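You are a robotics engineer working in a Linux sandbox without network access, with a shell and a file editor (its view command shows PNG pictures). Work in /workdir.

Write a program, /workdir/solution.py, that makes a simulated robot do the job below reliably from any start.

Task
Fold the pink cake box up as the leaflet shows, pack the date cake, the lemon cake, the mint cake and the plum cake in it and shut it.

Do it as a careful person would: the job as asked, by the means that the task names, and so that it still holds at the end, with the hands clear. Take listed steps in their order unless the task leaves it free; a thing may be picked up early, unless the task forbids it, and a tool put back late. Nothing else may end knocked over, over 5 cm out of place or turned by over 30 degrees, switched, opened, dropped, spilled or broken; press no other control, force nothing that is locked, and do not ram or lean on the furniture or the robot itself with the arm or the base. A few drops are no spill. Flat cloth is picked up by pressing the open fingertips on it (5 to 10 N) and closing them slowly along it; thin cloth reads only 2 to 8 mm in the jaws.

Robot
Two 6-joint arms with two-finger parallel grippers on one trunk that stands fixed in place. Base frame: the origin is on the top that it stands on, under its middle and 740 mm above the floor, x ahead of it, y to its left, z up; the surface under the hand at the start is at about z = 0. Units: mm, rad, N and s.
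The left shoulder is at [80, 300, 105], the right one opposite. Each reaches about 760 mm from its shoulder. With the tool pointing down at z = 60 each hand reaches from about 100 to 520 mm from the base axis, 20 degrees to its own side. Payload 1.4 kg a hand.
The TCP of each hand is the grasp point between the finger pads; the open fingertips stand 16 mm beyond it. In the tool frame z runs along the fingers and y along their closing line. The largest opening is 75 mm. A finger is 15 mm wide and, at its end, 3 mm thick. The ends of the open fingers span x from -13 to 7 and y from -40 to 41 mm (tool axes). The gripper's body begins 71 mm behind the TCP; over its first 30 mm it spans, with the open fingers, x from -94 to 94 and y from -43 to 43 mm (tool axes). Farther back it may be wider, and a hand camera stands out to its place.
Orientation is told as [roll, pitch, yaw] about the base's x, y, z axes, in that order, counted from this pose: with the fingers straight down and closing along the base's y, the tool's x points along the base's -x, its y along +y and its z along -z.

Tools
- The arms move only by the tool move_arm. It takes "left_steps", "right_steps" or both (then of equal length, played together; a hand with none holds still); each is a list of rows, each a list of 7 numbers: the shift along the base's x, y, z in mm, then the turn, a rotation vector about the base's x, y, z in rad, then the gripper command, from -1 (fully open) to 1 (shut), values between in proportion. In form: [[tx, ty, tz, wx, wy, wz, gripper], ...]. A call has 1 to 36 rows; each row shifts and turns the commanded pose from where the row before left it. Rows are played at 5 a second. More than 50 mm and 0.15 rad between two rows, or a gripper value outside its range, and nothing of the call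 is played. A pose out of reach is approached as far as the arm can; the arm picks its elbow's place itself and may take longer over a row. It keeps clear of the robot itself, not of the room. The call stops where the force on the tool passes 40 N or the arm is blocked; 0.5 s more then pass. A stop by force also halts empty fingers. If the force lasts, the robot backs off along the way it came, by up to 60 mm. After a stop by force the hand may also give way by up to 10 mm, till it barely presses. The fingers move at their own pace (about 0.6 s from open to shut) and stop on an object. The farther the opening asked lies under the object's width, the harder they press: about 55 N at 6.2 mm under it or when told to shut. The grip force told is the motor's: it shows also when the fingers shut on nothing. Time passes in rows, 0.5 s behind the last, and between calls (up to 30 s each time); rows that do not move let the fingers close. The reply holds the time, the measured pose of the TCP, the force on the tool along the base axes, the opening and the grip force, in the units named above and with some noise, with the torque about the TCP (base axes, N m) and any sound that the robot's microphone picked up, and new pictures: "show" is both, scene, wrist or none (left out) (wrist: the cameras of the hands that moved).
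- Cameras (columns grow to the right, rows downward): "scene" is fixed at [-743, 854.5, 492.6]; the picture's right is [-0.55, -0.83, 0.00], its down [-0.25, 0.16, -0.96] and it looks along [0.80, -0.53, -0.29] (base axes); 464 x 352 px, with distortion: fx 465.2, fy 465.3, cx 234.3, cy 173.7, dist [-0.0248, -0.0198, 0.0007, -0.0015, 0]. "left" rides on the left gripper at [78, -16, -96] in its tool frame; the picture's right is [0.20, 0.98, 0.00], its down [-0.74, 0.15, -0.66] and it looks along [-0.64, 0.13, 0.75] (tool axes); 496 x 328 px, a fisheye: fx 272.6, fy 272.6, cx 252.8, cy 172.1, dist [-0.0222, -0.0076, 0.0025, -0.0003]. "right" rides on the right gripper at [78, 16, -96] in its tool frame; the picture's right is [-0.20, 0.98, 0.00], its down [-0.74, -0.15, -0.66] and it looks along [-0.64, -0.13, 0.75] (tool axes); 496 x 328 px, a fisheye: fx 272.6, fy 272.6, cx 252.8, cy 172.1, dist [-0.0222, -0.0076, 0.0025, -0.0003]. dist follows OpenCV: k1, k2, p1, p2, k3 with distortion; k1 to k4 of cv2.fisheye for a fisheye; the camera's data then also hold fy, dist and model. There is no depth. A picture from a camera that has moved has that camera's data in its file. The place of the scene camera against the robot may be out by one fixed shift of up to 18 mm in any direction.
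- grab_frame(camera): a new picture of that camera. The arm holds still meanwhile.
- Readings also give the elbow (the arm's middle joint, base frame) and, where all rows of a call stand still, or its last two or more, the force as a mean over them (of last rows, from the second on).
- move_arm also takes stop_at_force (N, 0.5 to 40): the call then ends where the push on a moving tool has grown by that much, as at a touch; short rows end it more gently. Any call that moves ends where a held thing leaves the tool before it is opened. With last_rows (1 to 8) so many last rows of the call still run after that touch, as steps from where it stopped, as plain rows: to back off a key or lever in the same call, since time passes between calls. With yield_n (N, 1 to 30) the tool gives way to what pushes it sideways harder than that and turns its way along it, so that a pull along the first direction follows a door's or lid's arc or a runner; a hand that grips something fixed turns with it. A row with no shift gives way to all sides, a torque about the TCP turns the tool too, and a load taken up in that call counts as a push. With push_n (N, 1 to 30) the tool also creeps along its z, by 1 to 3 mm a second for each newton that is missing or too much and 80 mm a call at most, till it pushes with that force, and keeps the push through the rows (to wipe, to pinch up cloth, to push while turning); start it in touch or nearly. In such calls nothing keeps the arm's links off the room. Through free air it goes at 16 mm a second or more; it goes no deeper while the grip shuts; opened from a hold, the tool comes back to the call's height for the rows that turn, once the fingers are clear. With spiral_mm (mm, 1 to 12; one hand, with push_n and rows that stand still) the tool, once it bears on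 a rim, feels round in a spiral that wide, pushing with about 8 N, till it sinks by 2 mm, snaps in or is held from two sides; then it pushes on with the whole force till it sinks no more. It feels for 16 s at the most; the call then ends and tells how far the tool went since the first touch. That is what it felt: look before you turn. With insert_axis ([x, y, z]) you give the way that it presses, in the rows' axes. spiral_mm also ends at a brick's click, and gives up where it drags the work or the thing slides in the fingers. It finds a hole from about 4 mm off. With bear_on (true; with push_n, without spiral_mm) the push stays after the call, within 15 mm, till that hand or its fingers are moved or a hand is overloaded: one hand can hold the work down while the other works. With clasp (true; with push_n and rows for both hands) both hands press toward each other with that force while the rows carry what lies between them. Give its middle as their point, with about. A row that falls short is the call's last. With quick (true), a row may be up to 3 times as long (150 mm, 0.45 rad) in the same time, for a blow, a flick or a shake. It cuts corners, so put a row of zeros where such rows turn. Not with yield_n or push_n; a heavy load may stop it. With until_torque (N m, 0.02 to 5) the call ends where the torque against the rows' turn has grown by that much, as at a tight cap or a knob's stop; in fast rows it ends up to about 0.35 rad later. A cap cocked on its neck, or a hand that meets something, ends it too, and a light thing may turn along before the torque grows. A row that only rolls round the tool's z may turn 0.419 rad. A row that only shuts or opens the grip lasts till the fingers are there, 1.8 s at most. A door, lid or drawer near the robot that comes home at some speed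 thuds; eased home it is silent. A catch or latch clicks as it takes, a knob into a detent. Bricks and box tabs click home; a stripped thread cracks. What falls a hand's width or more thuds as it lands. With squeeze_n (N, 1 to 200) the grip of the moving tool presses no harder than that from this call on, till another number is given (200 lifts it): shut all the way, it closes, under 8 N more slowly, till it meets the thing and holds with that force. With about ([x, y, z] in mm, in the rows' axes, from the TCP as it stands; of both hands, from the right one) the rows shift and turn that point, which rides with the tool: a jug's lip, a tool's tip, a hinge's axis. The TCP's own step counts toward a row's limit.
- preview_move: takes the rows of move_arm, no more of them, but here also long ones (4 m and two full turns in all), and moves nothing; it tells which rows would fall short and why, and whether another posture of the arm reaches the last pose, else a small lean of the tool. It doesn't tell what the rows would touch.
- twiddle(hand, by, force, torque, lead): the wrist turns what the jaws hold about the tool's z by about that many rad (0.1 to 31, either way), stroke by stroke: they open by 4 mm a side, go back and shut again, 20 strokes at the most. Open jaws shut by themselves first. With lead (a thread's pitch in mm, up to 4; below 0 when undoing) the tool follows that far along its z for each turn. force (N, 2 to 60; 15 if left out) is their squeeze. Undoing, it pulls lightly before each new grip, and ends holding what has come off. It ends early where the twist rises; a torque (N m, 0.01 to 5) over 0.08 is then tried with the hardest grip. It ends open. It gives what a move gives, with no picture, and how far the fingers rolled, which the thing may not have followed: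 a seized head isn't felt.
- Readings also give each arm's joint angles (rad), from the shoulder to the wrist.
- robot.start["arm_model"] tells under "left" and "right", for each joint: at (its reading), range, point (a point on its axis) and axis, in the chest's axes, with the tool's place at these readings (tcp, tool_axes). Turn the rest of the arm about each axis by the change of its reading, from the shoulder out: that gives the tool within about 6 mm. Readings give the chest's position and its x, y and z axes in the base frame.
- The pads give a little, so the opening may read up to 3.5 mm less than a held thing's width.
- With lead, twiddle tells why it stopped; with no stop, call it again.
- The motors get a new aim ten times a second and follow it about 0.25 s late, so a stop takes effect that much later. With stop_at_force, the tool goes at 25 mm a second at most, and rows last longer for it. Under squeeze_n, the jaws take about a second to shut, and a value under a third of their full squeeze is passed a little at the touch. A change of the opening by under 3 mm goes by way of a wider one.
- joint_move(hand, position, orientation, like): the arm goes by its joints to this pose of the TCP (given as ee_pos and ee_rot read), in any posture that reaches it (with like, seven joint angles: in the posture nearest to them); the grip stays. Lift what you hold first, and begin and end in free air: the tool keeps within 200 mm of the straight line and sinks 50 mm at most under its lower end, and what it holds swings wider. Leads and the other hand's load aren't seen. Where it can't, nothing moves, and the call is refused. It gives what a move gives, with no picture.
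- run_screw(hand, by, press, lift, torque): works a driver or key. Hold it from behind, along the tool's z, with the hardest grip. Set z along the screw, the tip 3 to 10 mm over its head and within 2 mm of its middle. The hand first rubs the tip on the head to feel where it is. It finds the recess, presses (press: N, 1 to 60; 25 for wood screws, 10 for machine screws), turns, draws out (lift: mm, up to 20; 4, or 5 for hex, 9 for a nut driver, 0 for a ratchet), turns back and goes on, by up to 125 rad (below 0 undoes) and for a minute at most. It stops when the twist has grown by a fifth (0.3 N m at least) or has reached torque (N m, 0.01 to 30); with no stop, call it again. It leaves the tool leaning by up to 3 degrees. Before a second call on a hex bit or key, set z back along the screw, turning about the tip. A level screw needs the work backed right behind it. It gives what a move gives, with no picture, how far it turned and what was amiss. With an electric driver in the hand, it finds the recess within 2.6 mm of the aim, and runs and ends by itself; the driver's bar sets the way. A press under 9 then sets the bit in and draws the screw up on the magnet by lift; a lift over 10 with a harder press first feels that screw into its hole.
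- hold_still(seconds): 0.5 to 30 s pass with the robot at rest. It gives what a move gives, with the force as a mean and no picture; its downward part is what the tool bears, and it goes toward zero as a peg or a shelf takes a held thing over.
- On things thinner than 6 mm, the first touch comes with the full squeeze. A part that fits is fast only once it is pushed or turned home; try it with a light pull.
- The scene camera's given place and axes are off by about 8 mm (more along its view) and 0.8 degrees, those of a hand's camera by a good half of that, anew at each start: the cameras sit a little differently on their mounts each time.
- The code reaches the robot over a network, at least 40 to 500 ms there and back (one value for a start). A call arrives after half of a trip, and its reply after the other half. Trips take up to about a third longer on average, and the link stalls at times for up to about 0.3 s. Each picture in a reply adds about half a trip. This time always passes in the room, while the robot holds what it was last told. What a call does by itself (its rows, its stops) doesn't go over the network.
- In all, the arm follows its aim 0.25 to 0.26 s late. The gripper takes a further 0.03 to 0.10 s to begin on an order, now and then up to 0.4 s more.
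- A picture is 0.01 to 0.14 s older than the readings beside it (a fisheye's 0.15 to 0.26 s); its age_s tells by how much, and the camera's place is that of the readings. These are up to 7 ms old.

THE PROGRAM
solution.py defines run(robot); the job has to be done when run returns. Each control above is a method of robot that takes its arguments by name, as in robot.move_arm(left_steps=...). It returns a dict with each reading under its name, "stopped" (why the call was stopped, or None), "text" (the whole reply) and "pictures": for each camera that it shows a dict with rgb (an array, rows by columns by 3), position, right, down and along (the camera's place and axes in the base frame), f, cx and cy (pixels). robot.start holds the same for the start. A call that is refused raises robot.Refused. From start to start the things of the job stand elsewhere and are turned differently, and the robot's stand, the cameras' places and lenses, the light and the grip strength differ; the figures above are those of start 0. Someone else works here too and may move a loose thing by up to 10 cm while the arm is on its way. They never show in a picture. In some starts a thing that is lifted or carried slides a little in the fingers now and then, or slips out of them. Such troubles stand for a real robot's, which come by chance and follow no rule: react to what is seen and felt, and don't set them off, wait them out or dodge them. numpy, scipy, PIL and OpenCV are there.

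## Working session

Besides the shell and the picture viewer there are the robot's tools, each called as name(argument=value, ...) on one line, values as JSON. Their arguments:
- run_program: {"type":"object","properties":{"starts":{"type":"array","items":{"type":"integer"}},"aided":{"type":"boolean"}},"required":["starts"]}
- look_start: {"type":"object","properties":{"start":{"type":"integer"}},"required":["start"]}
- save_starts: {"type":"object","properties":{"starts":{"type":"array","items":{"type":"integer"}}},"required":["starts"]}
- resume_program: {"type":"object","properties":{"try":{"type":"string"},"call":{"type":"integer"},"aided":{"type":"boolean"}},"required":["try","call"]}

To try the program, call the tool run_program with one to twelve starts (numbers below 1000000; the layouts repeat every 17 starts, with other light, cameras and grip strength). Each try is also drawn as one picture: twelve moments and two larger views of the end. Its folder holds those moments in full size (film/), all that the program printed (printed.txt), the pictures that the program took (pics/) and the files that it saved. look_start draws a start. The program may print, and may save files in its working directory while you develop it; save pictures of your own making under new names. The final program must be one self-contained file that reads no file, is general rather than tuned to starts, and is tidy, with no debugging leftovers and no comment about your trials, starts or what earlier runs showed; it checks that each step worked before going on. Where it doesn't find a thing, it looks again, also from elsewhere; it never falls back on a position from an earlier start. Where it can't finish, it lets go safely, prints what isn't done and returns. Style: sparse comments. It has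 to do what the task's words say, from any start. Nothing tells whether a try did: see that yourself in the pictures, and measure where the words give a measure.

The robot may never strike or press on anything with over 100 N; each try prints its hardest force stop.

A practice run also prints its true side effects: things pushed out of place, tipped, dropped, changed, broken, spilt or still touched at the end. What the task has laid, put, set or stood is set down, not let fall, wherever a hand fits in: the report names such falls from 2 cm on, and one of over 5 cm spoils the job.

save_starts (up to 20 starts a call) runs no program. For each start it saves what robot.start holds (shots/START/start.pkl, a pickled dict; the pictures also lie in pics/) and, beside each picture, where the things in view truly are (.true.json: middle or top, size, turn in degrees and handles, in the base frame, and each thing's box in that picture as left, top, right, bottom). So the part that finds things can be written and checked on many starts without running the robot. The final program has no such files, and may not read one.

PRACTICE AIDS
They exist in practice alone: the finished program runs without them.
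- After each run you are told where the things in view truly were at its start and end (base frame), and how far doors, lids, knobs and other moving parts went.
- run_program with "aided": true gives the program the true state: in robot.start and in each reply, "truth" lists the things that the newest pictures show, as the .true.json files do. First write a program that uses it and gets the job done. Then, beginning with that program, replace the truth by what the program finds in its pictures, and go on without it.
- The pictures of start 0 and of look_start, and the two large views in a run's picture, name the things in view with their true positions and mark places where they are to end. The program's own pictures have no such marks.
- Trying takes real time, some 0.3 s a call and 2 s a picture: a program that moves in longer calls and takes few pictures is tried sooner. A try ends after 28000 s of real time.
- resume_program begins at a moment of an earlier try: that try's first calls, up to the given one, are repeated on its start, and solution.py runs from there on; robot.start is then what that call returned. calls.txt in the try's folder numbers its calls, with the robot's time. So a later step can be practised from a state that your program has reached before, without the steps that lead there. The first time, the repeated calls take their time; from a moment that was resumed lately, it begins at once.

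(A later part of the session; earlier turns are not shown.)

```bash
cd /workdir && cat src/plan.py src/ways.py
```

```text
class Task:
    """A piece of work on the box: ways for the working hand to choose from, and spots where the other may hold it down."""

    def __init__(self, ways, states, spots=None, press=(0, 0, -12), spot_costs=0.0):
        self.ways, self.states, self.spots, self.press, self.spot_costs = ways, states, spots, vec(*press), spot_costs
        self.points = np.unique(np.vstack([rim_points(angles) for angles in states]), axis=0)


def ease(room, side, T, openings, forces):
    """How well (mm) an arm gets through rows of poses while it exerts the forces; its spheres, as they stand and as commanded."""
    q, reach = inverse(side, T)
    margin, P = 200 * reach.min(-1), np.zeros(T.shape[:-2] + (2, len(RADII), 3))
    ok = margin > 0
    if ok.any():
        q, T = q[ok], T[ok]
        tips = T[..., :3, 3] + T[..., :3, :3] @ TIP
        bend = dot(jacobian(side, q, tips)[..., :3], np.broadcast_to(forces, ok.shape + tips.shape[1:])[ok][..., None, :]) / STIFFNESS
        real, commanded = spheres(side, q, openings), spheres(side, q + (1 + UNREAD_GIVE) * bend - room.belief.offsets(side), openings)
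        P[ok] = np.stack([real, commanded], -3)
        spare = np.minimum(q + bend - Q_LO, Q_HI - q - bend).min(-1)
        margin[ok] = np.min([200 * reach[ok], 200 * spare + 15, 300 * (0.44 - np.hypot(bend[..., 1:4].sum(-1), bend[..., 4])),
                             room.for_arm(real), (from_body(commanded[..., :-10, :]) - RADII[:-10]).min(-1) - 3,
                             np.where(tips[..., 2] < 10, 25 - room.beyond(tips, room.table), np.inf)], (0, -1))
    return margin, P


def way_ease(room, side, B, way):
    keys = way.keys()
    forces = np.array([w['force'] for w in keys.points])
    return ease(room, side, B[..., None, :, :] @ keys.poses(), keys.openings(), forces @ np.swapaxes(B[..., :3, :3], -1, -2))


def pointing(side, p, tilt, sway=0, roll=0):
    """Tool poses with the fingertip at points p, tilted away from the arm's foot and swayed sideways (degrees)."""
    out = p - FOOT[side]
    R = rot(-tilt * DEG * Y) @ rot(sway * DEG * X) @ rot(roll * DEG * Z) @ DOWN
    T = flat(p[..., 0], p[..., 1], np.arctan2(out[..., 1], out[..., 0])) @ pose(-R @ TIP, R)
    T[..., 2, 3] += p[..., 2]
    return T


HOLDS = [(tilt, sway, roll) for tilt in (14, 27, 38, 0, -12) for sway in (0, 20, -20) for roll in (0, 80, -80)]
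ENOUGH = 25.0


def best_hold(room, side, B, task, other):
    """The best pose in which an arm holds the box down beside the other arm's spheres."""
    T = np.concatenate([pointing(side, apply(B, task.spots), *hold) for hold in HOLDS])
    above = pose(60 * Z) @ T
    margin, P = ease(room, side, np.stack([T, above], 1), 0, vec(B[:3, :3] @ task.press, 0 * Z))
    ok = margin > 0
    if not ok.any():
        return margin.max(), None
    T, P, lifted, margin = T[ok], P[ok, 0], P[ok, 1, 0], margin[ok]
    margin = np.min([margin, between_arms(P[:, None], other).min((-1, -2)), between_arms(lifted, other[0, 0])], 0)
    local = apply(inv(B), P[:, 0])
    for angles in task.states:
        margin = np.minimum(margin, (from_panels(local, angles, raised_panels(angles)) - RADII).min(-1) + 8)
    awkward = np.concatenate([np.full(len(task.spots), ((tilt - 10) / 10) ** 2 + abs(sway) / 7 + abs(roll) / 50) + task.spot_costs
                              for tilt, sway, roll in HOLDS])[ok]
    best = np.argmax(np.minimum(margin, ENOUGH) - awkward)
    return margin[best], T[best]


def options(room, B, task):
    """For each place of the box, the scores of all (side, way) pairs."""
    clear = room.for_box(B, task.points) + 8
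    scores = np.full((len(B), 2, len(task.ways)), -np.inf)
    for i, side in enumerate(SIGN):
        limit = clear
        if task.spots is not None:
            far = norm((apply(B, task.spots) - FOOT[OTHER[side]])[..., :2])
            limit = np.minimum(clear, np.minimum(610 - far, far - 140).max(-1))
        ok = limit > 0
        for k, way in enumerate(task.ways):
            scores[ok, i, k] = np.minimum(np.minimum(way_ease(room, side, B[ok], way)[0], limit[ok]), ENOUGH) - way.cost
    return scores


class Plan:
    def __init__(self, score=-np.inf, B=None, side=None, way=None, hold=None):
        self.score, self.B, self.side, self.way, self.hold = score, B, side, way, hold


def plan_at(room, B, task, scores=None, floor=-10.0, tries=8):
    scores = options(room, B[None], task)[0] if scores is None else scores
    best = Plan()
    for index in np.argsort(-scores, None)[:tries]:
        score, side, way = scores.flat[index], list(SIGN)[index // len(task.ways)], task.ways[index % len(task.ways)]
        if score <= max(best.score, floor, -way.cost):
            continue
        hold = None
        if task.spots is not None:
            margin, hold = best_hold(room, OTHER[side], B, task, way_ease(room, side, B[None], way)[1][0])
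            score = min(score, margin - way.cost) if margin > 0 else -np.inf
        if score > best.score:
            best = Plan(score, B, side, way, hold)
    return best


def places_near(B, rng, turning, n=6000):
    """Other places for the box, the nearest first, and the effort to get there."""
    shift = rng.normal(size=(n, 3)) * (1, 1, 0.006 * turning) * rng.uniform(15, 130, (n, 1))
    effort = norm(shift[:, :2]) + 200 * np.abs(shift[:, 2])
    shift, pivot = shift[np.argsort(effort)], pose(-80 * X)
    return B @ pivot @ flat(*shift.T) @ inv(pivot), np.sort(effort)


def plan_elsewhere(room, B, task, rng, angles):
    places, effort = places_near(B, rng, max(angles['side+'], angles['side-']) > 55)
    ok = room.for_box(places, task.points) > 0
    places, toll = places[ok], effort[ok] / 25
    best, worth = Plan(), -np.inf
    for i in range(0, len(places), 120):
        if worth > ENOUGH - 3 - toll[i]:
            break
        scores = options(room, places[i:i + 120], task)
        hopes = scores.max((1, 2)) - toll[i:i + 120]
        for k in np.argsort(-hopes)[:5]:
            if hopes[k] > worth and plan_slide(room, B, places[i + k], angles).way:
                plan = plan_at(room, places[i + k], task, scores[k], worth + toll[i + k], 3)
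                if plan.score - toll[i + k] > worth:
                    best, worth = plan, plan.score - toll[i + k]
    return best


def slide_path(B0, B1, spot):
    a, b, turn = apply(B0, spot), apply(B1, spot), wrap(heading(B1) - heading(B0))
    s = np.linspace(0, 1, int(norm(b - a) / 25 + abs(turn) / 0.12) + 2)
    return flat(*(a + s[:, None] * (b - a)).T[:2], heading(B0) + s * turn) @ pose(-spot * (1, 1, 0))


DRAG = 10.0


def drag_holds(B, side, angles):
    """Tool poses in the box's frame from which it can be slid: jaws on a raised side, or else fingertips on a flat panel."""
    grips = [pose(crease(name, along)[:3, 3] + 27 * Z, crease(name)[:3, :3] @ lean(t, flip, pitch)) @ pose(-TIP)
             for name in ('side+', 'side-') if angles[name] > 55
             for along, (t, pitch), flip in product((0, -35, 35), ((4, 0), (4, -20), (4, 20), (4, -38)), (0, 1))]
    if grips:
        return np.array(grips), True
    spots = apply(B, [(x, y, CARD) for x in (40, 0, -40, -180, -216, -255) for y in (0, 35, -35)])
    return inv(B) @ np.concatenate([pointing(side, spots, tilt) for tilt in (14, 27, 0)]), False


def plan_slide(room, B0, B1, angles):
    """An arm and its way to slide the box from one place to another."""
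    path, best = slide_path(B0, B1, -40 * X), Plan()
    clear = room.for_box(path, rim_points(angles))
    if clear.min() < min(clear[0], 4) - 2:
        return best
    for side in SIGN:
        local, gripped = drag_holds(path[len(path) // 2], side, angles)
        T = np.concatenate([path @ local[:, None], pose(60 * Z) @ path[[0, -1]] @ local[:, None]], 1)
        margin, P = ease(room, side, T, 50, -DRAG * Z * (not gripped))
        others = [name for name in raised_panels(angles) if not (gripped and ('side' in name or 'ear' in name and angles[name] < 20))]
        margin = np.minimum(margin, (from_panels(apply(inv(B0), P[:, 0, 0]), angles, others) - RADII).min(-1) + 4)
        scores = np.minimum(margin, ENOUGH) - 10 * (1 + local[:, 2, 2])
        k = scores.argmax()
        if margin[k] > 3 and scores[k] > best.score:
            tips = T[k, :-2, :3, 3] + T[k, :-2, :3, :3] @ TIP
            way = Way(T[k, 0, :3, :3], 50).to(tips[0] + 60 * Z).to(tips[0] + 15 * Z)
            if gripped:
                way.to(tips[0], speed=10).to(opening=12).to(opening=3, shut=True).to().to()
                for tip, R in zip(tips, T[k, :, :3, :3]):
                    way.to(tip + 2 * Z, R=R, speed=12)
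                way.to(tips[-1]).to().to(opening=50, shut=False).to()
            else:
                pull = 0.6 * DRAG * unit(tips[-1] - tips[0])
                way.to(tips[0], -DRAG * Z, speed=6)
                for tip, R in zip(tips[1:], T[k, 1:, :3, :3]):
                    way.to(tip, pull - DRAG * Z, R=R, speed=12)
                way.to(force=pull - DRAG * Z).to(force=-DRAG * Z).to()
            best = Plan(scores[k], B1, side, way.to(tips[-1] + 60 * Z, speed=30))
    return best


def find_route(clearance, start, goal, rng):
    """Postures that lead from start to goal in straight joint moves, as clear of things as can be."""
    def judge(routes):
        s = np.linspace(0, 1, 11)[:, None]
        q = routes[:, :-1, None] + s * (routes[:, 1:, None] - routes[:, :-1, None])
        q = q.reshape(len(routes), -1, 6)
        away = [norm((q - end) * JOINT_SWEEP) for end in (start, goal)]
        need = np.minimum(np.minimum(ends[0] + 0.12 * away[0], ends[1] + 0.12 * away[1]) - 3, ENOUGH)
        return np.maximum(need - clearance(q), 0).max(-1), norm(np.diff(routes, axis=1) * JOINT_SWEEP).sum(-1)

    ends = clearance(np.array([start, goal]))
    best = np.linspace(start, goal, 5)
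    lack = judge(best[None])[0][0]
    if lack <= 0:
        return [goal], 0
    for spread in 0.25, 0.6, 0.9, 0.4, 0.25, 0.15, 0.08, 0.05:
        noise = rng.normal(size=(70, 5, 6)) * rng.uniform(0, 1, (70, 5, 1)) + rng.normal(size=(70, 1, 6))
        noise[0] = noise[:, 0] = noise[:, -1] = 0
        routes = best + noise * spread * rng.uniform(0.2, 1, (70, 1, 1)) * (0.5, 0.8, 0.8, 0.8, 0.4, 0.5)
        routes[:, 1:-1] = np.clip(routes[:, 1:-1], ROUTE_LO, ROUTE_HI)
        lacks, lengths = judge(routes)
        k = np.argmin(60 * lacks + lengths)
        best, lack = routes[k], lacks[k]
    return list(best[1:]), lack


JOINT_SWEEP = vec(350, 350, 350, 220, 160, 70)
ROUTE_LO, ROUTE_HI = vec(-2.4, -0.9, 0.55, -0.6, 0.6, -2.0), vec(2.4, 1.6, 2.9, 1.5, 2.55, 2.0)


TORQUE = 130.0
# name: width, middle along the crease, push on its edge (N)
FLAPS = {'side+': (48, 0, 14.5), 'side-': (48, 0, 14.5), 'front': (99, 0, 10), 'wing+': (38.5, -14, 14.5), 'wing-': (38.5, 14, 14.5), 'tuck': (40, 0, 14.5)}


def lean(t, flip, pitch=0):
    """In a crease's frame: the jaws close across the crease, the fingers point inward by t and toward the camera's side by pitch."""
    return rot(-t * DEG * X) @ rot(np.pi * flip * Z) @ rot(pitch * DEG * Y) @ DOWN


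def arc(a):
    return vec(0, np.cos(a * DEG), np.sin(a * DEG)), vec(0, -np.sin(a * DEG), np.cos(a * DEG))


def corner_drop(pitch):
    return 5.4 * abs(np.sin(pitch * DEG))


def half_tip(R, direction):
    return np.abs(direction @ R) @ (5.4, 2, 0)


EDGE_TURNS = [(lean(t, flip, pitch), cost + (t != -7) * 2) for t, flip in product((-7, -2, -13), (0, 1))
              for pitch, cost in ((0, 0), (-15, 0), (-30, 2), (12, 1), (25, 5))]


def nudge_way(w, R, push):
    """The shut fingers come down on the table beside a flat panel; then their overhanging flank presses on its edge."""
    low = half_tip(R, Z) * Z
    down = Way(R).to((0, w + 15, 70)).to((0, w + 15, 20)).to((w + 14) * Y + low, -2 * Z, speed=6)
    return down, down[-1:].to(w * Y + low, (0, -3, -2), speed=8).to((w + 3) * Y + low, (0, -push / 2, -2)).to(force=(0, -push, -2))[1:]


def pry_way(w, R, push):
    """Friction takes the edge up with the rising fingers until the push on it makes the crease give."""
    foot = vec(0, w + 3, half_tip(R, Z))
    way = Way(R).to(foot + 0.4 * w * Z, -push * Y, speed=2.5).to(foot + 0.58 * w * Z, -push * Y, speed=1.5)
    return way.to(force=-push * Y).to(force=-push * Y).to((0, w, 0.7 * w), speed=30).to((0, w + 15, 70))


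def sweep_way(w, R, start, top, depth=10):
    """The shut fingers wedge under a raised panel and push it past upright; then they press it down."""
    def behind(a):
        out, up = arc(max(a, 85))
        p = np.maximum(w * arc(a)[0] - (depth + max(70 - a, 0) / 5) * out - (1.5 + half_tip(R, up)) * up + 1.5 * Z, (0, -w, 2 + half_tip(R, Z)))
        return p, TORQUE * min((a - start) / 15, 0.9 + a / 300) / (w - depth) * up

    first, bent = behind(start)[0] + 14 * Y, min(top, 122)
    way, down = Way(R).to(first * Y + (w + 20) * Z).to(first, speed=20), Way(R)
    for a in np.linspace(start + 10, bent, int((bent - start) / 14) + 2):
        way.to(*behind(a), speed=10)
    for a in np.linspace(bent, top, 3)[1:]:
        down.to(*behind(a), speed=10)
    return way, down.to(force=np.interp(top, [130, 150], [1, 1.8]) * down.last['force'])


def relax_way(w, R, top, depth=10):
    way = Way(R)
    for s in 0.75, 0.5, 0.25, 0:
        out, up = arc(top - 66 * (1 - s))
        way.to((w - depth) * out - (1.5 + half_tip(R, up)) * up + 1.5 * Z, s * TORQUE / (w - depth) * up, speed=15)
    return way.to((0, 24, w + 25), speed=30)


def spots_on(name, inset=16, step=24):
    corners = np.array(PANELS[name][3])
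    low, high = corners.min(0) + inset, corners.max(0) - inset
    xs, ys = (np.linspace(a, b, int((b - a) / step) + 1) for a, b in zip(low, high))
    return np.array([(x, y, CARD) for x in xs for y in ys])


def flap_spots(name, asides):
    spots = np.array([(aside, -inward, CARD) for aside in asides for inward in (25, 45, 65, 85, 105)])
    return apply(crease(name, FLAPS[name][1]), spots), np.abs(spots[:, 0]) / 15


def pry_task(name, angles):
    w, middle, push = FLAPS[name]
    H = crease(name, middle)
    ways = [joined(*nudge_way(w, R, push), pry_way(w, R, push)).placed(H).offered(R, cost) for R, cost in EDGE_TURNS]
    spots, costs = flap_spots(name, [0])
    return Task(clear_ways(ways, angles, carried(name)), [dict(angles, **{name: 45})], spots, push * (0.45 * H[:3, 1] - 1.3 * Z), costs)


def sweep_task(name, angles, top):
    w, middle, _ = FLAPS[name]
    H = crease(name, middle)
    ways = []
    for t, pitch, roll in product((15, 30), (0, 20, -20), (0, 90, 180)):
        R = rot(-t * DEG * X) @ rot(pitch * DEG * Y) @ rot(roll * DEG * Z) @ DOWN
        ways.append(joined(*sweep_way(w, R, angles[name], top)).placed(H).offered(R, abs(pitch) / 10 + (roll != 90) * (45 - t) / 10))
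    spots, costs = flap_spots(name, range(-50, 51, 25))
    return Task(clear_ways(ways, angles, carried(name)), [dict(angles, **{name: a}) for a in (45, 90, top)], spots, 2 * H[:3, 1] - 14 * Z, costs)


def clear_ways(ways, angles, touched):
    """Those ways that keep the hand off the raised panels that it is not to touch."""
    names, kept = [name for name in raised_panels(angles) if name not in touched], []
    for way in ways:
        gap = (from_panels(hand_spheres(way.poses(), way.openings()), angles, names) - RADII[:-10]).min()
        if gap > -2:
            kept.append(way.offered(way.style, way.cost + max(8 - gap, 0)))
    return kept


def ear_way(name, flip, start, top):
    """The jaws take an ear from above and turn it, which leaves its side upright; then they lead it back and let go."""
    def turn(way, first, last, upright=86):
        for a in np.linspace(first, last, int(abs(last - first) / 14) + 2):
            T = panel_frames({name: a, PANELS[name][0]: upright})[name] @ grip
            way.to(T[:3, 3], R=T[:3, :3], speed=10)
        return way

    (x, y), out = PANELS[name][1:3]
    grip = pose((x + 38 * out[0], np.sign(y) * 110, CARD / 2), frame(-np.sign(y) * Y, (1 - 2 * flip) * Z))
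    there = turn(Way(None, 3).to(shut=True), start, top + 3)[1:]
    back = turn(there[-1:], top, max(top - 60, top / 2), 89)[1:]
    first = there.points[0]
    way = Way(first['R'], 56).to(first['p'] + 55 * Z).to(first['p'], speed=15).to(opening=3).to(shut=True).to().to().to()
    return joined(way, there), back.to(opening=30, shut=False).to().to(back.last['p'] + 55 * Z, speed=20)


EAR_BEND = {'f': 150, 'b': 160}


def ear_task(name, angles):
    now, goal = angles[name], EAR_BEND[name[0]]
    styles = [(flip, now + ahead, top) for flip, ahead, top in product((0, 1), (0, 10 + 12 * (now > 30)), (goal, 125, 100, 75, 50)) if top > 2 * now + 40 or top == goal]
    ways = [joined(*ear_way(name, *style)).offered(style, (style[2] < goal) * (9 - style[2] / 30) + (style[1] - now) / 12) for style in styles]
    spots = np.vstack([spots_on(panel, 22, 30) for panel in ('base', 'lid', 'back', 'front', 'inner') if panel not in raised_panels(angles)])
    lever = norm(spots - vec(*PANELS[name][1], CARD))
    return Task(clear_ways(ways, angles, (name, 'side' + name[-1])), [angles, dict(angles, **{name: 140})], spots[lever > 100], -14 * Z)


def front_edge(front, bend):
    """The inner wall's edge in the front crease's frame."""
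    return 1.5 * Z + 47.5 * arc(front)[0] + 7.5 * arc(front + min(bend, 95))[0] + 44 * arc(front + bend)[0]


def roll_way(flip, pitch, front, bend, depth=14):
    """The inner finger leads the inner wall over, draws it down on the ears and then closes on it against the other finger."""
    def behind(front, bend):
        out, up = arc(max(front + bend, 85))
        return np.maximum(front_edge(front, bend) - depth * out - 2 * up + 3 * Y + low, (0, -99, 6))

    low = corner_drop(pitch) * Z
    first = behind(front, bend) + 16 * Y
    way = Way(lean(15, flip, pitch), 50, 2 * flip - 1).to(first + 45 * Z).to(first, speed=20)
    for a, b in (45, 20), (60, 22), (75, 26), (86, 32), (88, 48):
        if a > front + 5:
            way.to(behind(a, b), 2 * arc(max(a + b, 70))[1], speed=12)
    for y, z, pull, press, opening, t in ((-24, 66, -3, 4, 50, 12), (-20, 58, -1, 8, 50, 8), (-17, 50, 1.5, 9, 50, 8), (-18, 27, 0, 0, 21, 0),
                                          (-17, 22, 0, 0, 18, 0), (-13, 21, 0, 0, 14, 0), (-9, 21, 0, 0, 10, 0)):
        way.to(vec(0, y, z) + low, (0, pull, -press), R=lean(t, flip, pitch), opening=opening, speed=4)
    return way


def pinch_way(flip, pitch):
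    """The jaws close the double wall and, as they open, stroke the tabs down into their slots."""
    way = Way(lean(0, flip, pitch), 9).to((0, -4, 22), shut=True).to().to().to(force=-14 * Z).to(force=-14 * Z)
    return way.to(force=-14 * Z, shut=False, opening=14).to(force=-14 * Z).to().to(opening=40).to((0, -4, 85))


def seat_way(R):
    top = vec(0, -4, 50)
    return Way(R).to(top + 35 * Z).to(top + 8 * Z).to(top, -4 * Z, speed=5).to(force=-22 * Z).to(force=-22 * Z).to().to(top + 35 * Z, speed=20)


def seat_task(angles):
    turns = [(rot(t * DEG * X) @ rot(pitch * DEG * Y) @ rot(roll * DEG * Z) @ DOWN, (abs(t) + abs(pitch)) / 6) for t, pitch, roll in product((0, 12, -12), (0, 15, -15), (90, 270))]
    return Task([seat_way(R).placed(crease('front')).offered(R, cost) for R, cost in turns], [angles])


def front_task(make, angles):
    H = crease('front')
    ways = [make(flip, pitch).placed(H).offered((flip, pitch), abs(pitch + 10) / 10)
            for flip in (0, 1) for pitch in (0, 15, 30, -15, -30)]
    spots = np.vstack([spots_on('base', 30, 22), spots_on('lid', 30, 30)])
    return Task(clear_ways(ways, angles, ('front', 'top', 'inner', 'fear+', 'fear-')), [angles, dict(angles, front=90, top=90, inner=0)],
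                spots, 2 * X - 16 * Z, np.abs(spots[:, 1]) / 20 + np.clip(-spots[:, 0], 0, 90) / 15)


def lid_point(back, lid, along=162.0, off=0.0):
    """A point of the lid, or off its outer face, in the back crease's frame."""
    out, up = arc(back + lid)
    return 1.5 * Z + 48.5 * arc(back)[0] + along * out - off * up


def raise_way(wing, flip, pitch, top):
    """The jaws take the lid by a wing and raise the back wall with it; then they lead it back and let go."""
    def turn(way, first, last):
        for a in np.linspace(first, last, int(abs(last - first) / 12) + 2):
            T = panel_frames({'back': a})['lid'] @ pose(grip, rot(-0.15 * a * DEG * Y) @ R)
            way.to(T[:3, 3], R=T[:3, :3], speed=12)
        return way

    grip, R = vec(-205, PANELS[wing][1][1], 21), rot(-pitch * DEG * Y) @ rot(flip * np.pi * Z) @ DOWN
    way = turn(Way(R, 56).to(grip - 55 * R[:, 2]).to(grip, speed=15).to(opening=3).to(shut=True).to().to().to(), 0, top)
    back = turn(way[-1:], top, top / 2)[1:]
    return way, back.to(opening=50, shut=False).to().to(back.last['p'] - 55 * back.last['R'][:, 2], speed=20)


def raise_task(angles):
    styles = product(('wing+', 'wing-'), (0, 1), (0, 20, 38), (88, 55))
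    ways = [joined(*raise_way(*style)).offered(style, (88 - style[3]) / 5 + abs(style[2] - 30) / 15) for style in styles]
    spots = spots_on('base', 30, 22)
    return Task(ways, [angles, dict(angles, back=45), dict(angles, back=88)], spots, -14 * Z, np.abs(spots[:, 1]) / 20)


def shut_way(R, back, lid):
    """The shut fingers push the lid over by its far end."""
    def behind(back, lid):
        out, up = arc(max(back + lid, 85))
        return lid_point(back, lid) - 25 * out - 5 * up, 1.2 * up

    first = behind(back, lid)[0] + 30 * Y
    way = Way(R).to(first + 45 * Z).to(first, speed=20)
    for a in np.linspace(back + lid + 5, 145, 10):
        way.to(*behind(min(a, 90), max(a - 90, 0)), speed=15)
    return way


def shut_task(angles):
    ways = []
    for t, pitch, roll in product((10, 25, 40), (0, 25, -25), (0, 90, 180, 270)):
        R = rot(-t * DEG * X) @ rot(pitch * DEG * Y) @ rot(roll * DEG * Z) @ DOWN
        ways.append(shut_way(R, angles['back'], angles['lid']).to(lid_point(90, 90, 137, 2), -8 * Z).placed(crease('back')).offered(R, abs(t - 25) / 10 + abs(pitch) / 15))
    spots = np.array([(82.5, y, 50.5) for y in (0, 25, -25, 50, -50)])
    return Task(ways, [angles, dict(angles, back=90, lid=0), dict(angles, back=90, lid=45)], spots, -10 * Z, np.abs(spots[:, 1]) / 20)
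```

```bash
cd /workdir && cat src/hands.py src/job.py src/dev.py src/t1.py src/room.py
```

```text
class Hands:
    """Both arms at the table: getting about, holding the box down and sliding it to where a task can be done."""

    def __init__(self, robot):
        self.robot, self.rng, self.belief = robot, np.random.default_rng(0), Belief()
        self.arms = {side: Arm(robot, side, self.belief) for side in SIGN}
        for side, arm in self.arms.items():
            arm.other = self.arms[OTHER[side]]
        self.room = self.holding = None
        self.packed = []

    @property
    def B(self):
        return self.belief.box(self.belief.x)[0]

    @property
    def angles(self):
        return self.belief.box(self.belief.x)[1]

    def sight(self, arm, q):
        balls = np.vstack([np.c_[spheres(arm.other.side, arm.other.q, arm.other.opening), RADII], STAND_BALLS])
        balls[:, :3] = apply(inv(forward(arm.side, q + self.belief.offsets(arm.side))[0] @ arm.seat), balls[:, :3])
        return Sight(arm.view, arm.side, q, arm.seat, arm.opening, balls)

    def snap(self, arm):
        time.sleep(0.5)
        arm.view = View(self.robot.grab_frame(camera=arm.side)['pictures'][arm.side])
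        return self.sight(arm, arm.bent(arm.view.T @ inv(arm.mount)))

    def outlooks(self, arm, target, heights=(65, 190)):
        """Free postures in which the hand's camera sees the target past the fingers, the nearest first."""
        spots = self.rng.uniform((-280, -280, heights[0]), (280, 280, heights[1]), (150, 40, 3)) + target * (1, 1, 0)
        T = np.concatenate([pointing(arm.side, p, *self.rng.uniform((-20, -30, -105), (45, 30, 105))) for p in spots])
        q, reach = inverse(arm.side, T)
        C = T @ arm.seat
        u, v = arm.view.pixels(dot(np.swapaxes(C[:, :3, :3], 1, 2), (target - C[:, :3, 3])[:, None])).T
        q = q[(reach > 0.1) & (np.abs(u / arm.view.w - 0.5) < 0.3) & (np.abs(v / arm.view.h - 0.25) < 0.13)]
        q = q[self.clearance(arm.side, q, arm.opening) > 25]
        return q[np.argsort(norm((q - arm.q) * JOINT_SWEEP))]

    def see(self, arm, *names):
        """Looks until the box's place and the named creases are known; returns whether the hand had to move for it."""
        for attempt in range(6):
            sight = self.snap(arm)
            if self.belief.update(sight) < FOUND:
                self.belief.stir(min(6 * 2.5 ** attempt, 40), creases=3 * attempt)
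            elif self.belief.haze(sight, names) < 1 + attempt / 3:
                self.report(sight, names)
                return attempt > 0
            self.report(sight, names)
            name = max(names, key=self.belief.doubt, default='base')
            postures = self.outlooks(arm, apply(self.B @ panel_frames(self.angles)[name], vec(*np.mean(PANELS[name][3], 0), 0)))[:30]
            if len(postures):
                cost = [self.belief.promise(self.sight(arm, q - self.belief.offsets(arm.side)), names) for q in postures]
                self.travel(arm, postures[np.argmin(cost + norm((postures - arm.q) * JOINT_SWEEP) / 1500)], arm.at['opening'])
        raise Trouble('the box is not seen plainly')

    def clearance(self, side, q, opening, avoid=None):
        P, other = spheres(side, q, opening), self.arms[OTHER[side]]
        avoid = spheres(other.side, other.q, other.opening)[None] if avoid is None else avoid
        box = (from_panels(apply(inv(self.B), P), self.angles, raised_panels(self.angles)) - RADII).min(-1)
        tucked = norm((P[..., :-10, :] - FOOT[side])[..., :2]).min(-1) - 20
        return np.min([self.room.for_arm(P, busy=False), box + 5, tucked, *(between_arms(P, a) for a in avoid)], 0)

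    def travel(self, arm, q, opening):
        for attempt in range(4):
            route, lack = find_route(lambda q: self.clearance(arm.side, q, max(opening, arm.opening)), arm.q, q, self.rng)
            try:
                if lack < 6 + 3 * attempt:
                    return arm.swing(route, opening)
            except Barred:
                arm.regain()
        raise Trouble(f'the {arm.side} arm finds no free route')

    def approach(self, arm, way):
        w = way.points[0]
        q = inverse(arm.side, tool_pose(w))[0]
        if norm((q - arm.q) * JOINT_SWEEP) > 20:
            self.travel(arm, q, 0 if w['shut'] else w['opening'])

    def clear_for(self, side, way):
        """Takes the other arm out of the way."""
        arm, keys = self.arms[OTHER[side]], way.keys()
        q = np.vstack([inverse(side, keys.poses())[0], self.arms[side].q])
        avoid = spheres(side, np.vstack([q, (q[0] + q[-1]) / 2]), WIDE)
        if min(between_arms(spheres(arm.side, arm.q, arm.opening), a) for a in avoid) > 40:
            return
        spots = [FOOT[arm.side] + (r * np.cos(az), r * np.sin(az), z) for az in np.arange(-2.2, 2.3, 0.2) for r in (170, 240, 330) for z in (-15, 30)]
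        q, reach = inverse(arm.side, np.concatenate([pointing(arm.side, np.array(spots), 10, 0, roll) for roll in (0, 80, -80)]))
        q = q[reach > 0.05]
        worth = 20 * np.minimum(self.clearance(arm.side, q, arm.opening, avoid), 45) - norm((q - arm.q) * JOINT_SWEEP)
        self.travel(arm, q[worth.argmax()], arm.at['opening'])

    def retreat(self, arm, opening, height=63):
        """Takes the load off a hand and draws it up, slanting away from whatever is near."""
        tip, start = arm.tip(arm.at['finger']), Way(points=[arm.at])
        slants = [vec(0, 0, 0)] + [r * arc(a)[0][[1, 2, 0]] for r in (20, 45) for a in range(0, 360, 45)]
        ways = [start[:].to(force=0.7 * arm.at['force'] * Z).to().to(opening=opening, shut=False).to(tip + slant + max(height - tip[2], 10) * Z, speed=30)[1:] for slant in slants]
        q, reach = inverse(arm.side, np.array([way.poses()[-1] for way in ways]))
        worth = np.minimum(np.minimum(self.clearance(arm.side, q, opening), 200 * reach), 25) - norm(np.array(slants)) / 5
        for k in np.argsort(-worth)[:4]:
            try:
                return arm.follow(ways[k])
            except Trouble:
                ways = [way[-1:] for way in ways]

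    def let_go(self):
        if self.holding:
            arm, self.holding = self.holding, None
            self.retreat(arm, 0)

    def hold(self, arm, T, press):
        tip = apply(T, TIP)
        way = Way(T[:3, :3]).to(tip + 60 * Z).to(tip + 8 * Z).to(tip, -2 * Z).to(force=press * Z).to(force=self.B[:3, :3] @ press)
        self.clear_for(arm.side, way)
        self.approach(arm, way)
        self.holding = arm
        try:
            arm.follow(way)
        except Barred:
            if arm.force[2] > 0.8 * press[2]:
                raise

    def arrange(self, task):
        """A plan for the task; the box is first slid to another place if it cannot be done where it lies."""
        self.let_go()
        for attempt in range(5):
            plan = plan_at(self.room, self.B, task)
            if plan.score >= 9 - 3 * attempt:
                return plan
            better = plan_elsewhere(self.room, self.B, task, self.rng, self.angles)
            if better.score > plan.score + 3:
                move = plan_slide(self.room, self.B, better.B, self.angles)
                self.note('slide', move)
                arm = self.arms[move.side]
                self.clear_for(arm.side, move.way)
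                self.approach(arm, move.way)
                arm.follow(move.way)
                self.belief.stir(9, move.B, 2)
                self.see(arm)
            elif plan.way:
                return plan
        raise Trouble('no place was found where both hands reach the box')

    def begin(self, task):
        """Brings both hands into place for a task; returns the working arm and the style of its way."""
        for _ in range(4):
            plan = self.arrange(task)
            self.note('plan', plan)
            arm, way = self.arms[plan.side], plan.way.placed(self.B)
            if plan.hold is None:
                self.clear_for(plan.side, way)
            else:
                self.hold(arm.other, plan.hold, task.press)
            self.approach(arm, way)
            self.belief.stir(3)
            if self.see(arm):
                self.approach(arm, plan.way.placed(self.B))
            if norm(apply(self.B, task.points) - apply(plan.B, task.points)).max() < 18:
                return arm, plan.way.style
        raise Trouble('the box does not stay in place')


class Job(Hands):
    def after(self, arm, shift=4, **expected):
        """Looks at what a piece of work has done; expected: crease -> (angle, doubt)."""
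        self.belief.stir(shift, creases=2)
        for name, (angle, doubt) in expected.items():
            self.belief.expect(name, angle, doubt)
        return self.see(arm, *[name for name in expected if expected[name][1] > 8])

    def nudge(self, arm, H, down, against):
        """Brings a pad against a flat panel's edge; returns the crease's frame as the finger has felt it."""
        self.approach(arm, down.placed(H))
        arm.follow(down.placed(H))
        H = pose(np.clip(arm.miss[2], -8, 8) * Z) @ H
        for part in against[:-1], against[-1:]:
            arm.follow(part.placed(H))
        return pose(np.clip(arm.miss, -8, 8)) @ H

    def pry(self, name):
        w, middle, push = FLAPS[name]
        arm, R = self.begin(pry_task(name, self.angles))
        for _ in range(3):
            H = self.nudge(arm, self.B @ crease(name, middle), *nudge_way(w, R, push))
            arm.follow(pry_way(w, R, push).placed(H))
            self.after(arm, **{name: (20, 20)}, **({'top': (8, 10)} if name == 'front' else {}))
            if self.gapes(name):
                break

    def gapes(self, name):
        if name == 'front':
            return front_edge(*self.front_state())[2] > 28
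        return FLAPS[name][0] * np.sin(min(self.angles[name], 90) * DEG) > 17

    def sweep(self, name, top):
        w, middle, _ = FLAPS[name]
        arm, R = self.begin(sweep_task(name, self.angles, top))
        H = self.B @ crease(name, middle)
        over, down = sweep_way(w, R, self.angles[name], top)
        arm.follow(over.placed(H))
        arm.follow(down.placed(H, arm.settle()))
        self.robot.hold_still(seconds=5)
        self.peek(arm)
        arm.follow(relax_way(w, R, top).placed(H))
        ears = {ear: (self.angles[ear] - 6, 8) for ear in PANELS if PANELS[ear][0] == name}
        self.after(arm, **{name: (0.58 * top, 20)}, **ears)

    def fold_flap(self, name, least, top):
        for attempt in range(5):
            if self.angles[name] >= least:
                return
            if not self.gapes(name):
                self.pry(name)
            if self.gapes(name):
                self.sweep(name, top)

    def fold_ear(self, name):
        side = PANELS[name][0]
        for attempt in range(4):
            arm, style = self.begin(ear_task(name, self.angles))
            there, back = ear_way(name, *style)
            arm.follow(there.placed(self.B), squeeze_n=28)
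            self.robot.hold_still(seconds=4)
            self.peek(arm)
            arm.follow(back.placed(self.B))
            self.after(arm, 10, **{name: (0.58 * style[2], 20), side: (self.angles[side], 6)})
            if self.angles[name] > (80 if name[0] == 'f' else 87):
                break

    def front_state(self):
        return self.angles['front'], self.angles['top'] + self.angles['inner']

    def roll_front(self):
        arm, style = self.begin(front_task(lambda *style: joined(roll_way(*style, *self.front_state()), pinch_way(*style)), self.angles))
        H = self.B @ crease('front')
        way = roll_way(*style, *self.front_state())
        self.stepwise(arm, way, H, range(3, len(way.points)))
        self.stepwise(arm, pinch_way(*style), H, [3, 7])
        self.after(arm, front=(88, 6), top=(80, 25), inner=(85, 25))

    def seat_tabs(self):
        arm, R = self.begin(seat_task(self.angles))
        arm.follow(seat_way(R).placed(self.B @ crease('front')))
        self.see(arm)

    def raise_back(self):
        arm, style = self.begin(raise_task(self.angles))
        for way in raise_way(*style):
            arm.follow(way.placed(self.B), squeeze_n=28)
            self.see(arm)

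import pickle, glob, os, traceback
np.set_printoptions(precision=1, suppress=True, linewidth=170)
PARTS = {'right side': 'side+', 'left side': 'side-', 'right front ear': 'fear+', 'left front ear': 'fear-', 'right back ear': 'bear+', 'left back ear': 'bear-', 'front wall': 'front', 'wall top': 'top', 'inner wall': 'inner', 'back wall': 'back', 'lid': 'lid', 'right lid wing': 'wing+', 'left lid wing': 'wing-', 'lid flap': 'tuck'}

def xyh(B): return '(%.0f,%.0f,%.0f)' % (B[0, 3], B[1, 3], heading(B) / DEG)

class Spy:
    """wraps the robot: logs calls, keeps the truth"""
    def __init__(s, robot):
        s.robot = robot; s.start = robot.start
        if s.start.get('time', 1) > 0: s.start = dict(s.start if 'left_ee_pos' in s.start else robot.hold_still(seconds=0.5), pictures=pickle.load(open('/workdir/shots/1/start.pkl', 'rb'))['pictures'], truth=[])
        s.extra = int('left_ee_pos' not in robot.start); s.Refused = robot.Refused
        s.quiet = False; s.n = 0; s.log = []; s.known = {}; s.things = {}; s.B = None; s.marks = {}
        s.see(s.start)
    def __getattr__(s, name):
        def call(**kw):
            r = getattr(s.robot, name)(**kw); s.n += 1
            s.log.append(dict(r, n=s.n, call=name))
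            extra = [l for l in r['text'].split('\n') if not l.startswith(('right_', 'left_', 'chest', 'time', 'left joints', 'right joints', 'stops so far')) and 'picture' not in l.lower() and not l.startswith(('truth', 'truly'))]
            if extra and name != 'grab_frame': print('   #%d' % s.n, *[e[:200] for e in extra][:3])
            if r.get('pictures'): s.see(r)
            return r
        return call
    def see(s, r):
        o = []; s.fresh = set()
        for t in r.get('truth', []):
            s.things[t['name']] = t
            if t['name'] == 'pink cake box':
                B = flat(*t['centre'][:2], (t['yaw'] - 90) * DEG)
                if s.B is None or xyh(B) != xyh(s.B) or t.get('tilt'): o.insert(0, f"box {xyh(B)}" + (f" tilt {t['tilt']}" if t.get('tilt') else ''))
                s.B = B
            elif 'now' in t:
                k = PARTS.get(t['name'][14:], t['name'])
                if abs(t['now'] - s.known.get(k, 0)) > 0.9: o.append(f"{k}:{t['now']:.0f}")
                s.known[k] = t['now']; s.fresh.add(k)
        if o and not s.quiet: print('   #%d truth' % s.n, ', '.join(o))

class Dev(Job):
    def __init__(s, robot):
        s.spy = Spy(robot)
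        Job.__init__(s, s.spy)
        s.L, s.R = s.arms['left'], s.arms['right']
    also = ()
    known = property(lambda s: s.spy.known)
    def survey(s):
        T = s.spy.things; t = T['cake box leaflet']
        c = np.array([T[n + ' cake']['centre'] for n in ('date', 'lemon', 'mint', 'plum')]); m = c.mean(0); v = c[0] - m
        s.belief.stir(0, s.spy.B)
        s.room = Room(flat(*t['centre'][:2], t['yaw'] * DEG), flat(m[0], m[1], np.arctan2(v[1], v[0]) + np.pi / 4), s.belief)
        for arm in s.L, s.R:
            views = []
            for x in 60, -150, -50:
                q = s.outlooks(arm, apply(s.B, x * X), (70, 140))
                for k in range(5):
                    try: s.travel(arm, q[min(len(views) * 10 + k, len(q) - 1)], 75); break
                    except Trouble as e: print(e)
                views.append((s.snap(arm).q, arm.view))
            arm.seat, plain = camera_seat([v for _, v in views], arm.mount); print('seat', apply(arm.mount @ inv(arm.seat), TIP), round(plain, 2))
            for q, arm.view in views: sight = s.sight(arm, q); s.belief.update(sight); s.report(sight, ())
    def peek(s, *cams):
        for c in cams + s.also: s.spy.grab_frame(camera=getattr(c, 'side', c))
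    def snap(s, arm):
        s.spy.quiet = True; sight = Job.snap(s, arm); s.spy.quiet = False
        s.prior = pickle.dumps(s.belief.__dict__)
        return sight
    def report(s, sight, names):
        b = s.belief; D = inv(s.spy.B) @ s.B; a = s.angles
        print('   #%d see %s %.2f h%.1f' % (s.spy.n, sight.side[0], b.share, b.haze(sight, names)), xyh(s.spy.B), 'd(%.0f,%.0f,%.1f)' % (*D[:2, 3], heading(D) / DEG),
              *['%s %.0f(%+.0f~%.0f)' % (k, s.known.get(k, 0), a[k] - s.known.get(k, 0), b.doubt(k)) + '?' * (k not in s.spy.fresh) for k in NAMES[1:] if k in names or k in s.spy.fresh and abs(a[k] - s.known[k]) > 5])
        s.spy.log[-1].setdefault('looks', []).append(dict(side=sight.side, q=sight.q, seat=sight.seat, range=sight.range, view=sight.view.__dict__, prior=s.prior, post=pickle.dumps(b.__dict__), known=dict(s.known), B=s.spy.B))
    def note(s, tag, plan):
        print(tag, xyh(plan.B), plan.side, plan.way.style if not isinstance(plan.way.style, np.ndarray) else 'z%s x%s' % (plan.way.style[:, 2], plan.way.style[:, 0]), round(plan.score), '' if plan.hold is None else 'hold %s %s' % (apply(inv(plan.B) @ plan.hold, TIP), plan.hold[:3, 2]))
    def mark(s, tag):
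        print('MARK', tag, s.spy.n, {k: round(v) for k, v in s.known.items() if abs(v) > 1.5})
        own = {k: v for k, v in s.__dict__.items() if k not in ('robot', 'spy', 'arms', 'L', 'R', 'holding', 'belief')}
        s.spy.marks[tag] = pickle.dumps(dict(n=s.spy.n, known=dict(s.known), things=dict(s.spy.things), B=s.spy.B, holding=s.holding and s.holding.side, belief=s.belief.__dict__, own=dict(own, room={k: v for k, v in s.room.__dict__.items() if k != 'belief'}),
                                arms={h: {k: v for k, v in a.__dict__.items() if k not in ('robot', 'other', 'belief', 'view')} for h, a in s.arms.items()}))
    def resume(s, run, tag):
        m = pickle.loads(pickle.load(open(glob.glob(f'/workdir/runs/{run:03d}_*')[0] + '/marks.pkl', 'rb'))[tag])
        s.spy.n, s.spy.known, s.spy.things, s.spy.B = m['n'] + s.spy.extra, m['known'], m['things'], m['B']
        s.belief.__dict__.update(m['belief'])
        for h, a in s.arms.items(): a.__dict__.update(m['arms'][h])
        s.__dict__.update(m['own']); s.room = Room.__new__(Room); s.room.__dict__.update(m['own']['room'], belief=s.belief); s.holding = m['holding'] and s.arms[m['holding']]
    def rep(s, arm, H, tag=''):
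        w = arm.at; p = apply(inv(H), arm.tip(w['finger']))
        print('   #%d' % s.spy.n, tag, 'tip', p, 'err', p - apply(inv(H), w['p']), 'F', (H[:3, :3].T @ arm.force).round(), 'o', arm.opening, 'g', arm.reply[arm.side + '_grip_force'])
    def stepwise(s, arm, way, H, cuts=None, cams=None):
        cuts = range(1, len(way.points)) if cuts is None else cuts
        for i, j in zip([0, *cuts], [*cuts, None]):
            try: arm.follow(way[i:j].placed(H))
            except Slip: arm.follow(way[i:j].placed(H))
            s.rep(arm, H); s.peek(*(cams or [arm]))

def watch_regain():
    old = Arm.regain
    def regain(s):
        c = s.command; old(s); print('      regain', s.side, row_between(c, s.command) * (1, 1, 1, 57, 57, 57))
    Arm.regain = regain

def run(robot):
    d = Dev(robot)
    try: main(d)
    except Exception: print(traceback.format_exc()[-1200:])
    finally:
        pickle.dump(d.spy.log, open('log.pkl', 'wb')); pickle.dump(d.spy.marks, open('marks.pkl', 'wb')); print(' ' * 3000)

def main(d):
    d.resume(79, 'side+')
    for s in '-': d.fold_flap('side' + s, 76, 142); d.mark('side' + s)
    for n in 'fear+', 'fear-', 'bear+', 'bear-': d.fold_ear(n); d.mark(n)
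    d.pry('front'); d.mark('lifted')
    d.roll_front(); d.mark('rolled')
    d.seat_tabs(); d.mark('seated')


# Spheres that cover the hand (x, y, z, radius in the tool's frame; last column: which finger it rides on)
HAND_SPHERES = np.array(
    [(x, f * y, z, r, f) for f in (1, -1) for x, y, z, r in (
        (0, 2, 11, 5), (-7, 3, -1, 11), (-4, 6, -20, 11), (-28, 5, -22, 12), (-4, 9, -44, 14), (-54, 10, -51, 19))]
    + [(x, y, -80, 26, 0) for x in (-12, -72) for y in (-22, 22)]
    + [(-44, 0, -125, 38, 0), (20, 0, -108, 12, 0), (48, 0, -102, 14, 0)], float)
ARM_RADII = vec(34, 34, 36, 49, 42, 32, 32, 42, 42, 43)
RADII = np.r_[HAND_SPHERES[:, 3], 19, ARM_RADII]
FINGERS = 12


def hand_spheres(T, opening, sign=0):
    local = np.vstack([HAND_SPHERES, (78, -16 * sign, -96, 0, 0)])
    local = local[:, :3] + Y * local[:, 4:] * np.asarray(opening, float)[..., None, None] / 2
    return local @ np.swapaxes(T[..., :3, :3], -1, -2) + T[..., None, :3, 3]


def spheres(side, q, opening):
    """Middles of the spheres that cover an arm; the first FINGERS of them are the fingers."""
    T, points, axes = forward(side, q)
    _, shoulder, elbow, wrist, hand, _ = np.moveaxis(points, -2, 0)
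    fore = (wrist - elbow) / np.hypot(FORE, FORE_RISE)
    knee = elbow + 60 * fore + 45 * np.cross(fore, axes[..., 1, :])
    links = ([shoulder + s * (elbow - shoulder) for s in (0.3, 0.52, 0.74, 1)] + [knee + s * (wrist - knee) for s in (0, 0.35, 0.65, 1)]
             + [hand, hand + 68 * SIGN[side] * axes[..., 4, :]])
    return np.concatenate([hand_spheres(T, opening, SIGN[side]), np.stack(links, -2)], -2)


def from_segment(p, a, b):
    s = np.clip(dot(p - a, b - a) / dot(b - a, b - a), 0, 1)
    return norm(p - a - s[..., None] * (b - a))


def from_block(p, low, high):
    d = np.maximum(low - p, p - high)
    return norm(np.maximum(d, 0)) + np.minimum(d.max(-1), 0)


def from_stand(p):
    """Distance from the mast and the arms' feet."""
    parts = [from_segment(p, vec(0, 0, 0), vec(0, 0, 45)) - 46, from_segment(p, vec(0, 0, 60), vec(-230, 0, 700)) - 26]
    return np.min(parts + [from_segment(p, foot * (1, 1, 0), foot) - 46 for foot in FOOT.values()], 0)


STAND_BALLS = np.vstack([np.linspace((0, 0, 0, 46), (0, 0, 40, 40), 3), np.linspace((0, 0, 60, 26), (-115, 0, 380, 26), 10)]
                        + [np.linspace((*foot[:2], 0, 55), (*foot, 50), 3) for foot in FOOT.values()])


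def from_body(p):
    """Distance from the zone round the stand that the robot keeps its hands out of."""
    p = np.stack([p[..., 0], np.abs(p[..., 1]), p[..., 2]], -1)
    return np.min([from_segment(p, vec(0, 0, 0), vec(0, 0, 45)) - 54, from_segment(p, vec(0, 0, 60), vec(-230, 0, 700)) - 36,
                   from_segment(p, vec(60, 300, 0), vec(60, 300, 100)) - 71, from_block(p, vec(-140, 195, 0), vec(94, 405, 43)) - 8], 0)


LEAFLET = vec(210, 96.5, 265)
RIDGE = 48.0


def from_leaflet(p, T):
    x, y, z = np.moveaxis(apply(inv(T), p), -1, 0)
    section, ridge = np.stack([y, z], -1), vec(RIDGE, LEAFLET[2] + 15)
    d = np.minimum(*(from_segment(section, vec(s * LEAFLET[1], 0), ridge) for s in (1, -1)))
    d = np.where(z < np.interp(y, [-LEAFLET[1], RIDGE, LEAFLET[1]], [0, ridge[1], 0]), -d, d)
    d = np.stack([d, np.abs(x) - LEAFLET[0]], -1)
    return norm(np.maximum(d, 0)) + np.minimum(d.max(-1), 0)


def from_panels(p, angles, names):
    """Distance of points in the box's frame from the named panels."""
    frames = panel_frames(angles)
    d = np.full(p.shape[:-1], np.inf)
    for name in names:
        outline = np.array(PANELS[name][3])
        d = np.minimum(d, from_block(apply(inv(frames[name]), p), vec(*outline.min(0), 0), vec(*outline.max(0), CARD)))
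    return d


def between_arms(a, b):
    return (norm(a[..., :, None, :] - b[..., None, :, :]) - RADII[:, None] - RADII).min((-1, -2))


BOARD = vec(85, 85, 31)
CORNERS = np.array([(1, 1, 0), (-1, 1, 0), (-1, -1, 0), (1, -1, 0)], float)


class Room:
    """What stands on the table. The table itself is taken to reach only as far as things stand on it."""

    def __init__(self, leaflet, board, belief):
        self.leaflet, self.board, self.belief, blank = leaflet, board, belief, belief.box(belief.x)[0]
        feet = [foot + 55 * CORNERS for foot in (*FOOT.values(), 0 * X)]
        ground = np.vstack([apply(leaflet, CORNERS * LEAFLET), apply(board, CORNERS * BOARD), *feet])
        self.table, self.air = (ConvexHull(np.r_[ground, apply(blank, CORNERS * size)][:, :2]).equations for size in (130, 230))

    @staticmethod
    def beyond(p, edges):
        return (p[..., :2] @ edges[:, :2].T + edges[:, 2]).max(-1)

    def from_board(self, p):
        return from_block(apply(inv(self.board), p), -BOARD, BOARD)

    def for_arm(self, P, busy=True):
        """Least clearance of an arm's spheres; busy fingers may touch the table and the board."""
        d = np.minimum(from_leaflet(P, self.leaflet) - 8, 55 - self.beyond(P, self.air))
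        d[..., :-10] = np.minimum(d[..., :-10], from_body(P[..., :-10, :]))
        d[..., -7:] = np.minimum(d[..., -7:], from_stand(P[..., -7:, :]))
        low = np.minimum(P[..., 2], self.from_board(P))
        if busy:
            low[..., :FINGERS] = np.inf
        return (np.minimum(d, low) - RADII).min(-1)

    def for_box(self, B, points):
        """Least clearance of the box; flat card slides under the stand and may overhang a little."""
        p = apply(B, points)
        d = np.minimum(np.minimum(from_leaflet(p, self.leaflet) - 4, self.from_board(p)), 70 - self.beyond(p, self.table))
        return np.minimum(d, np.where(points[:, 2] > 5, from_stand(p), np.inf)).min(-1)
```

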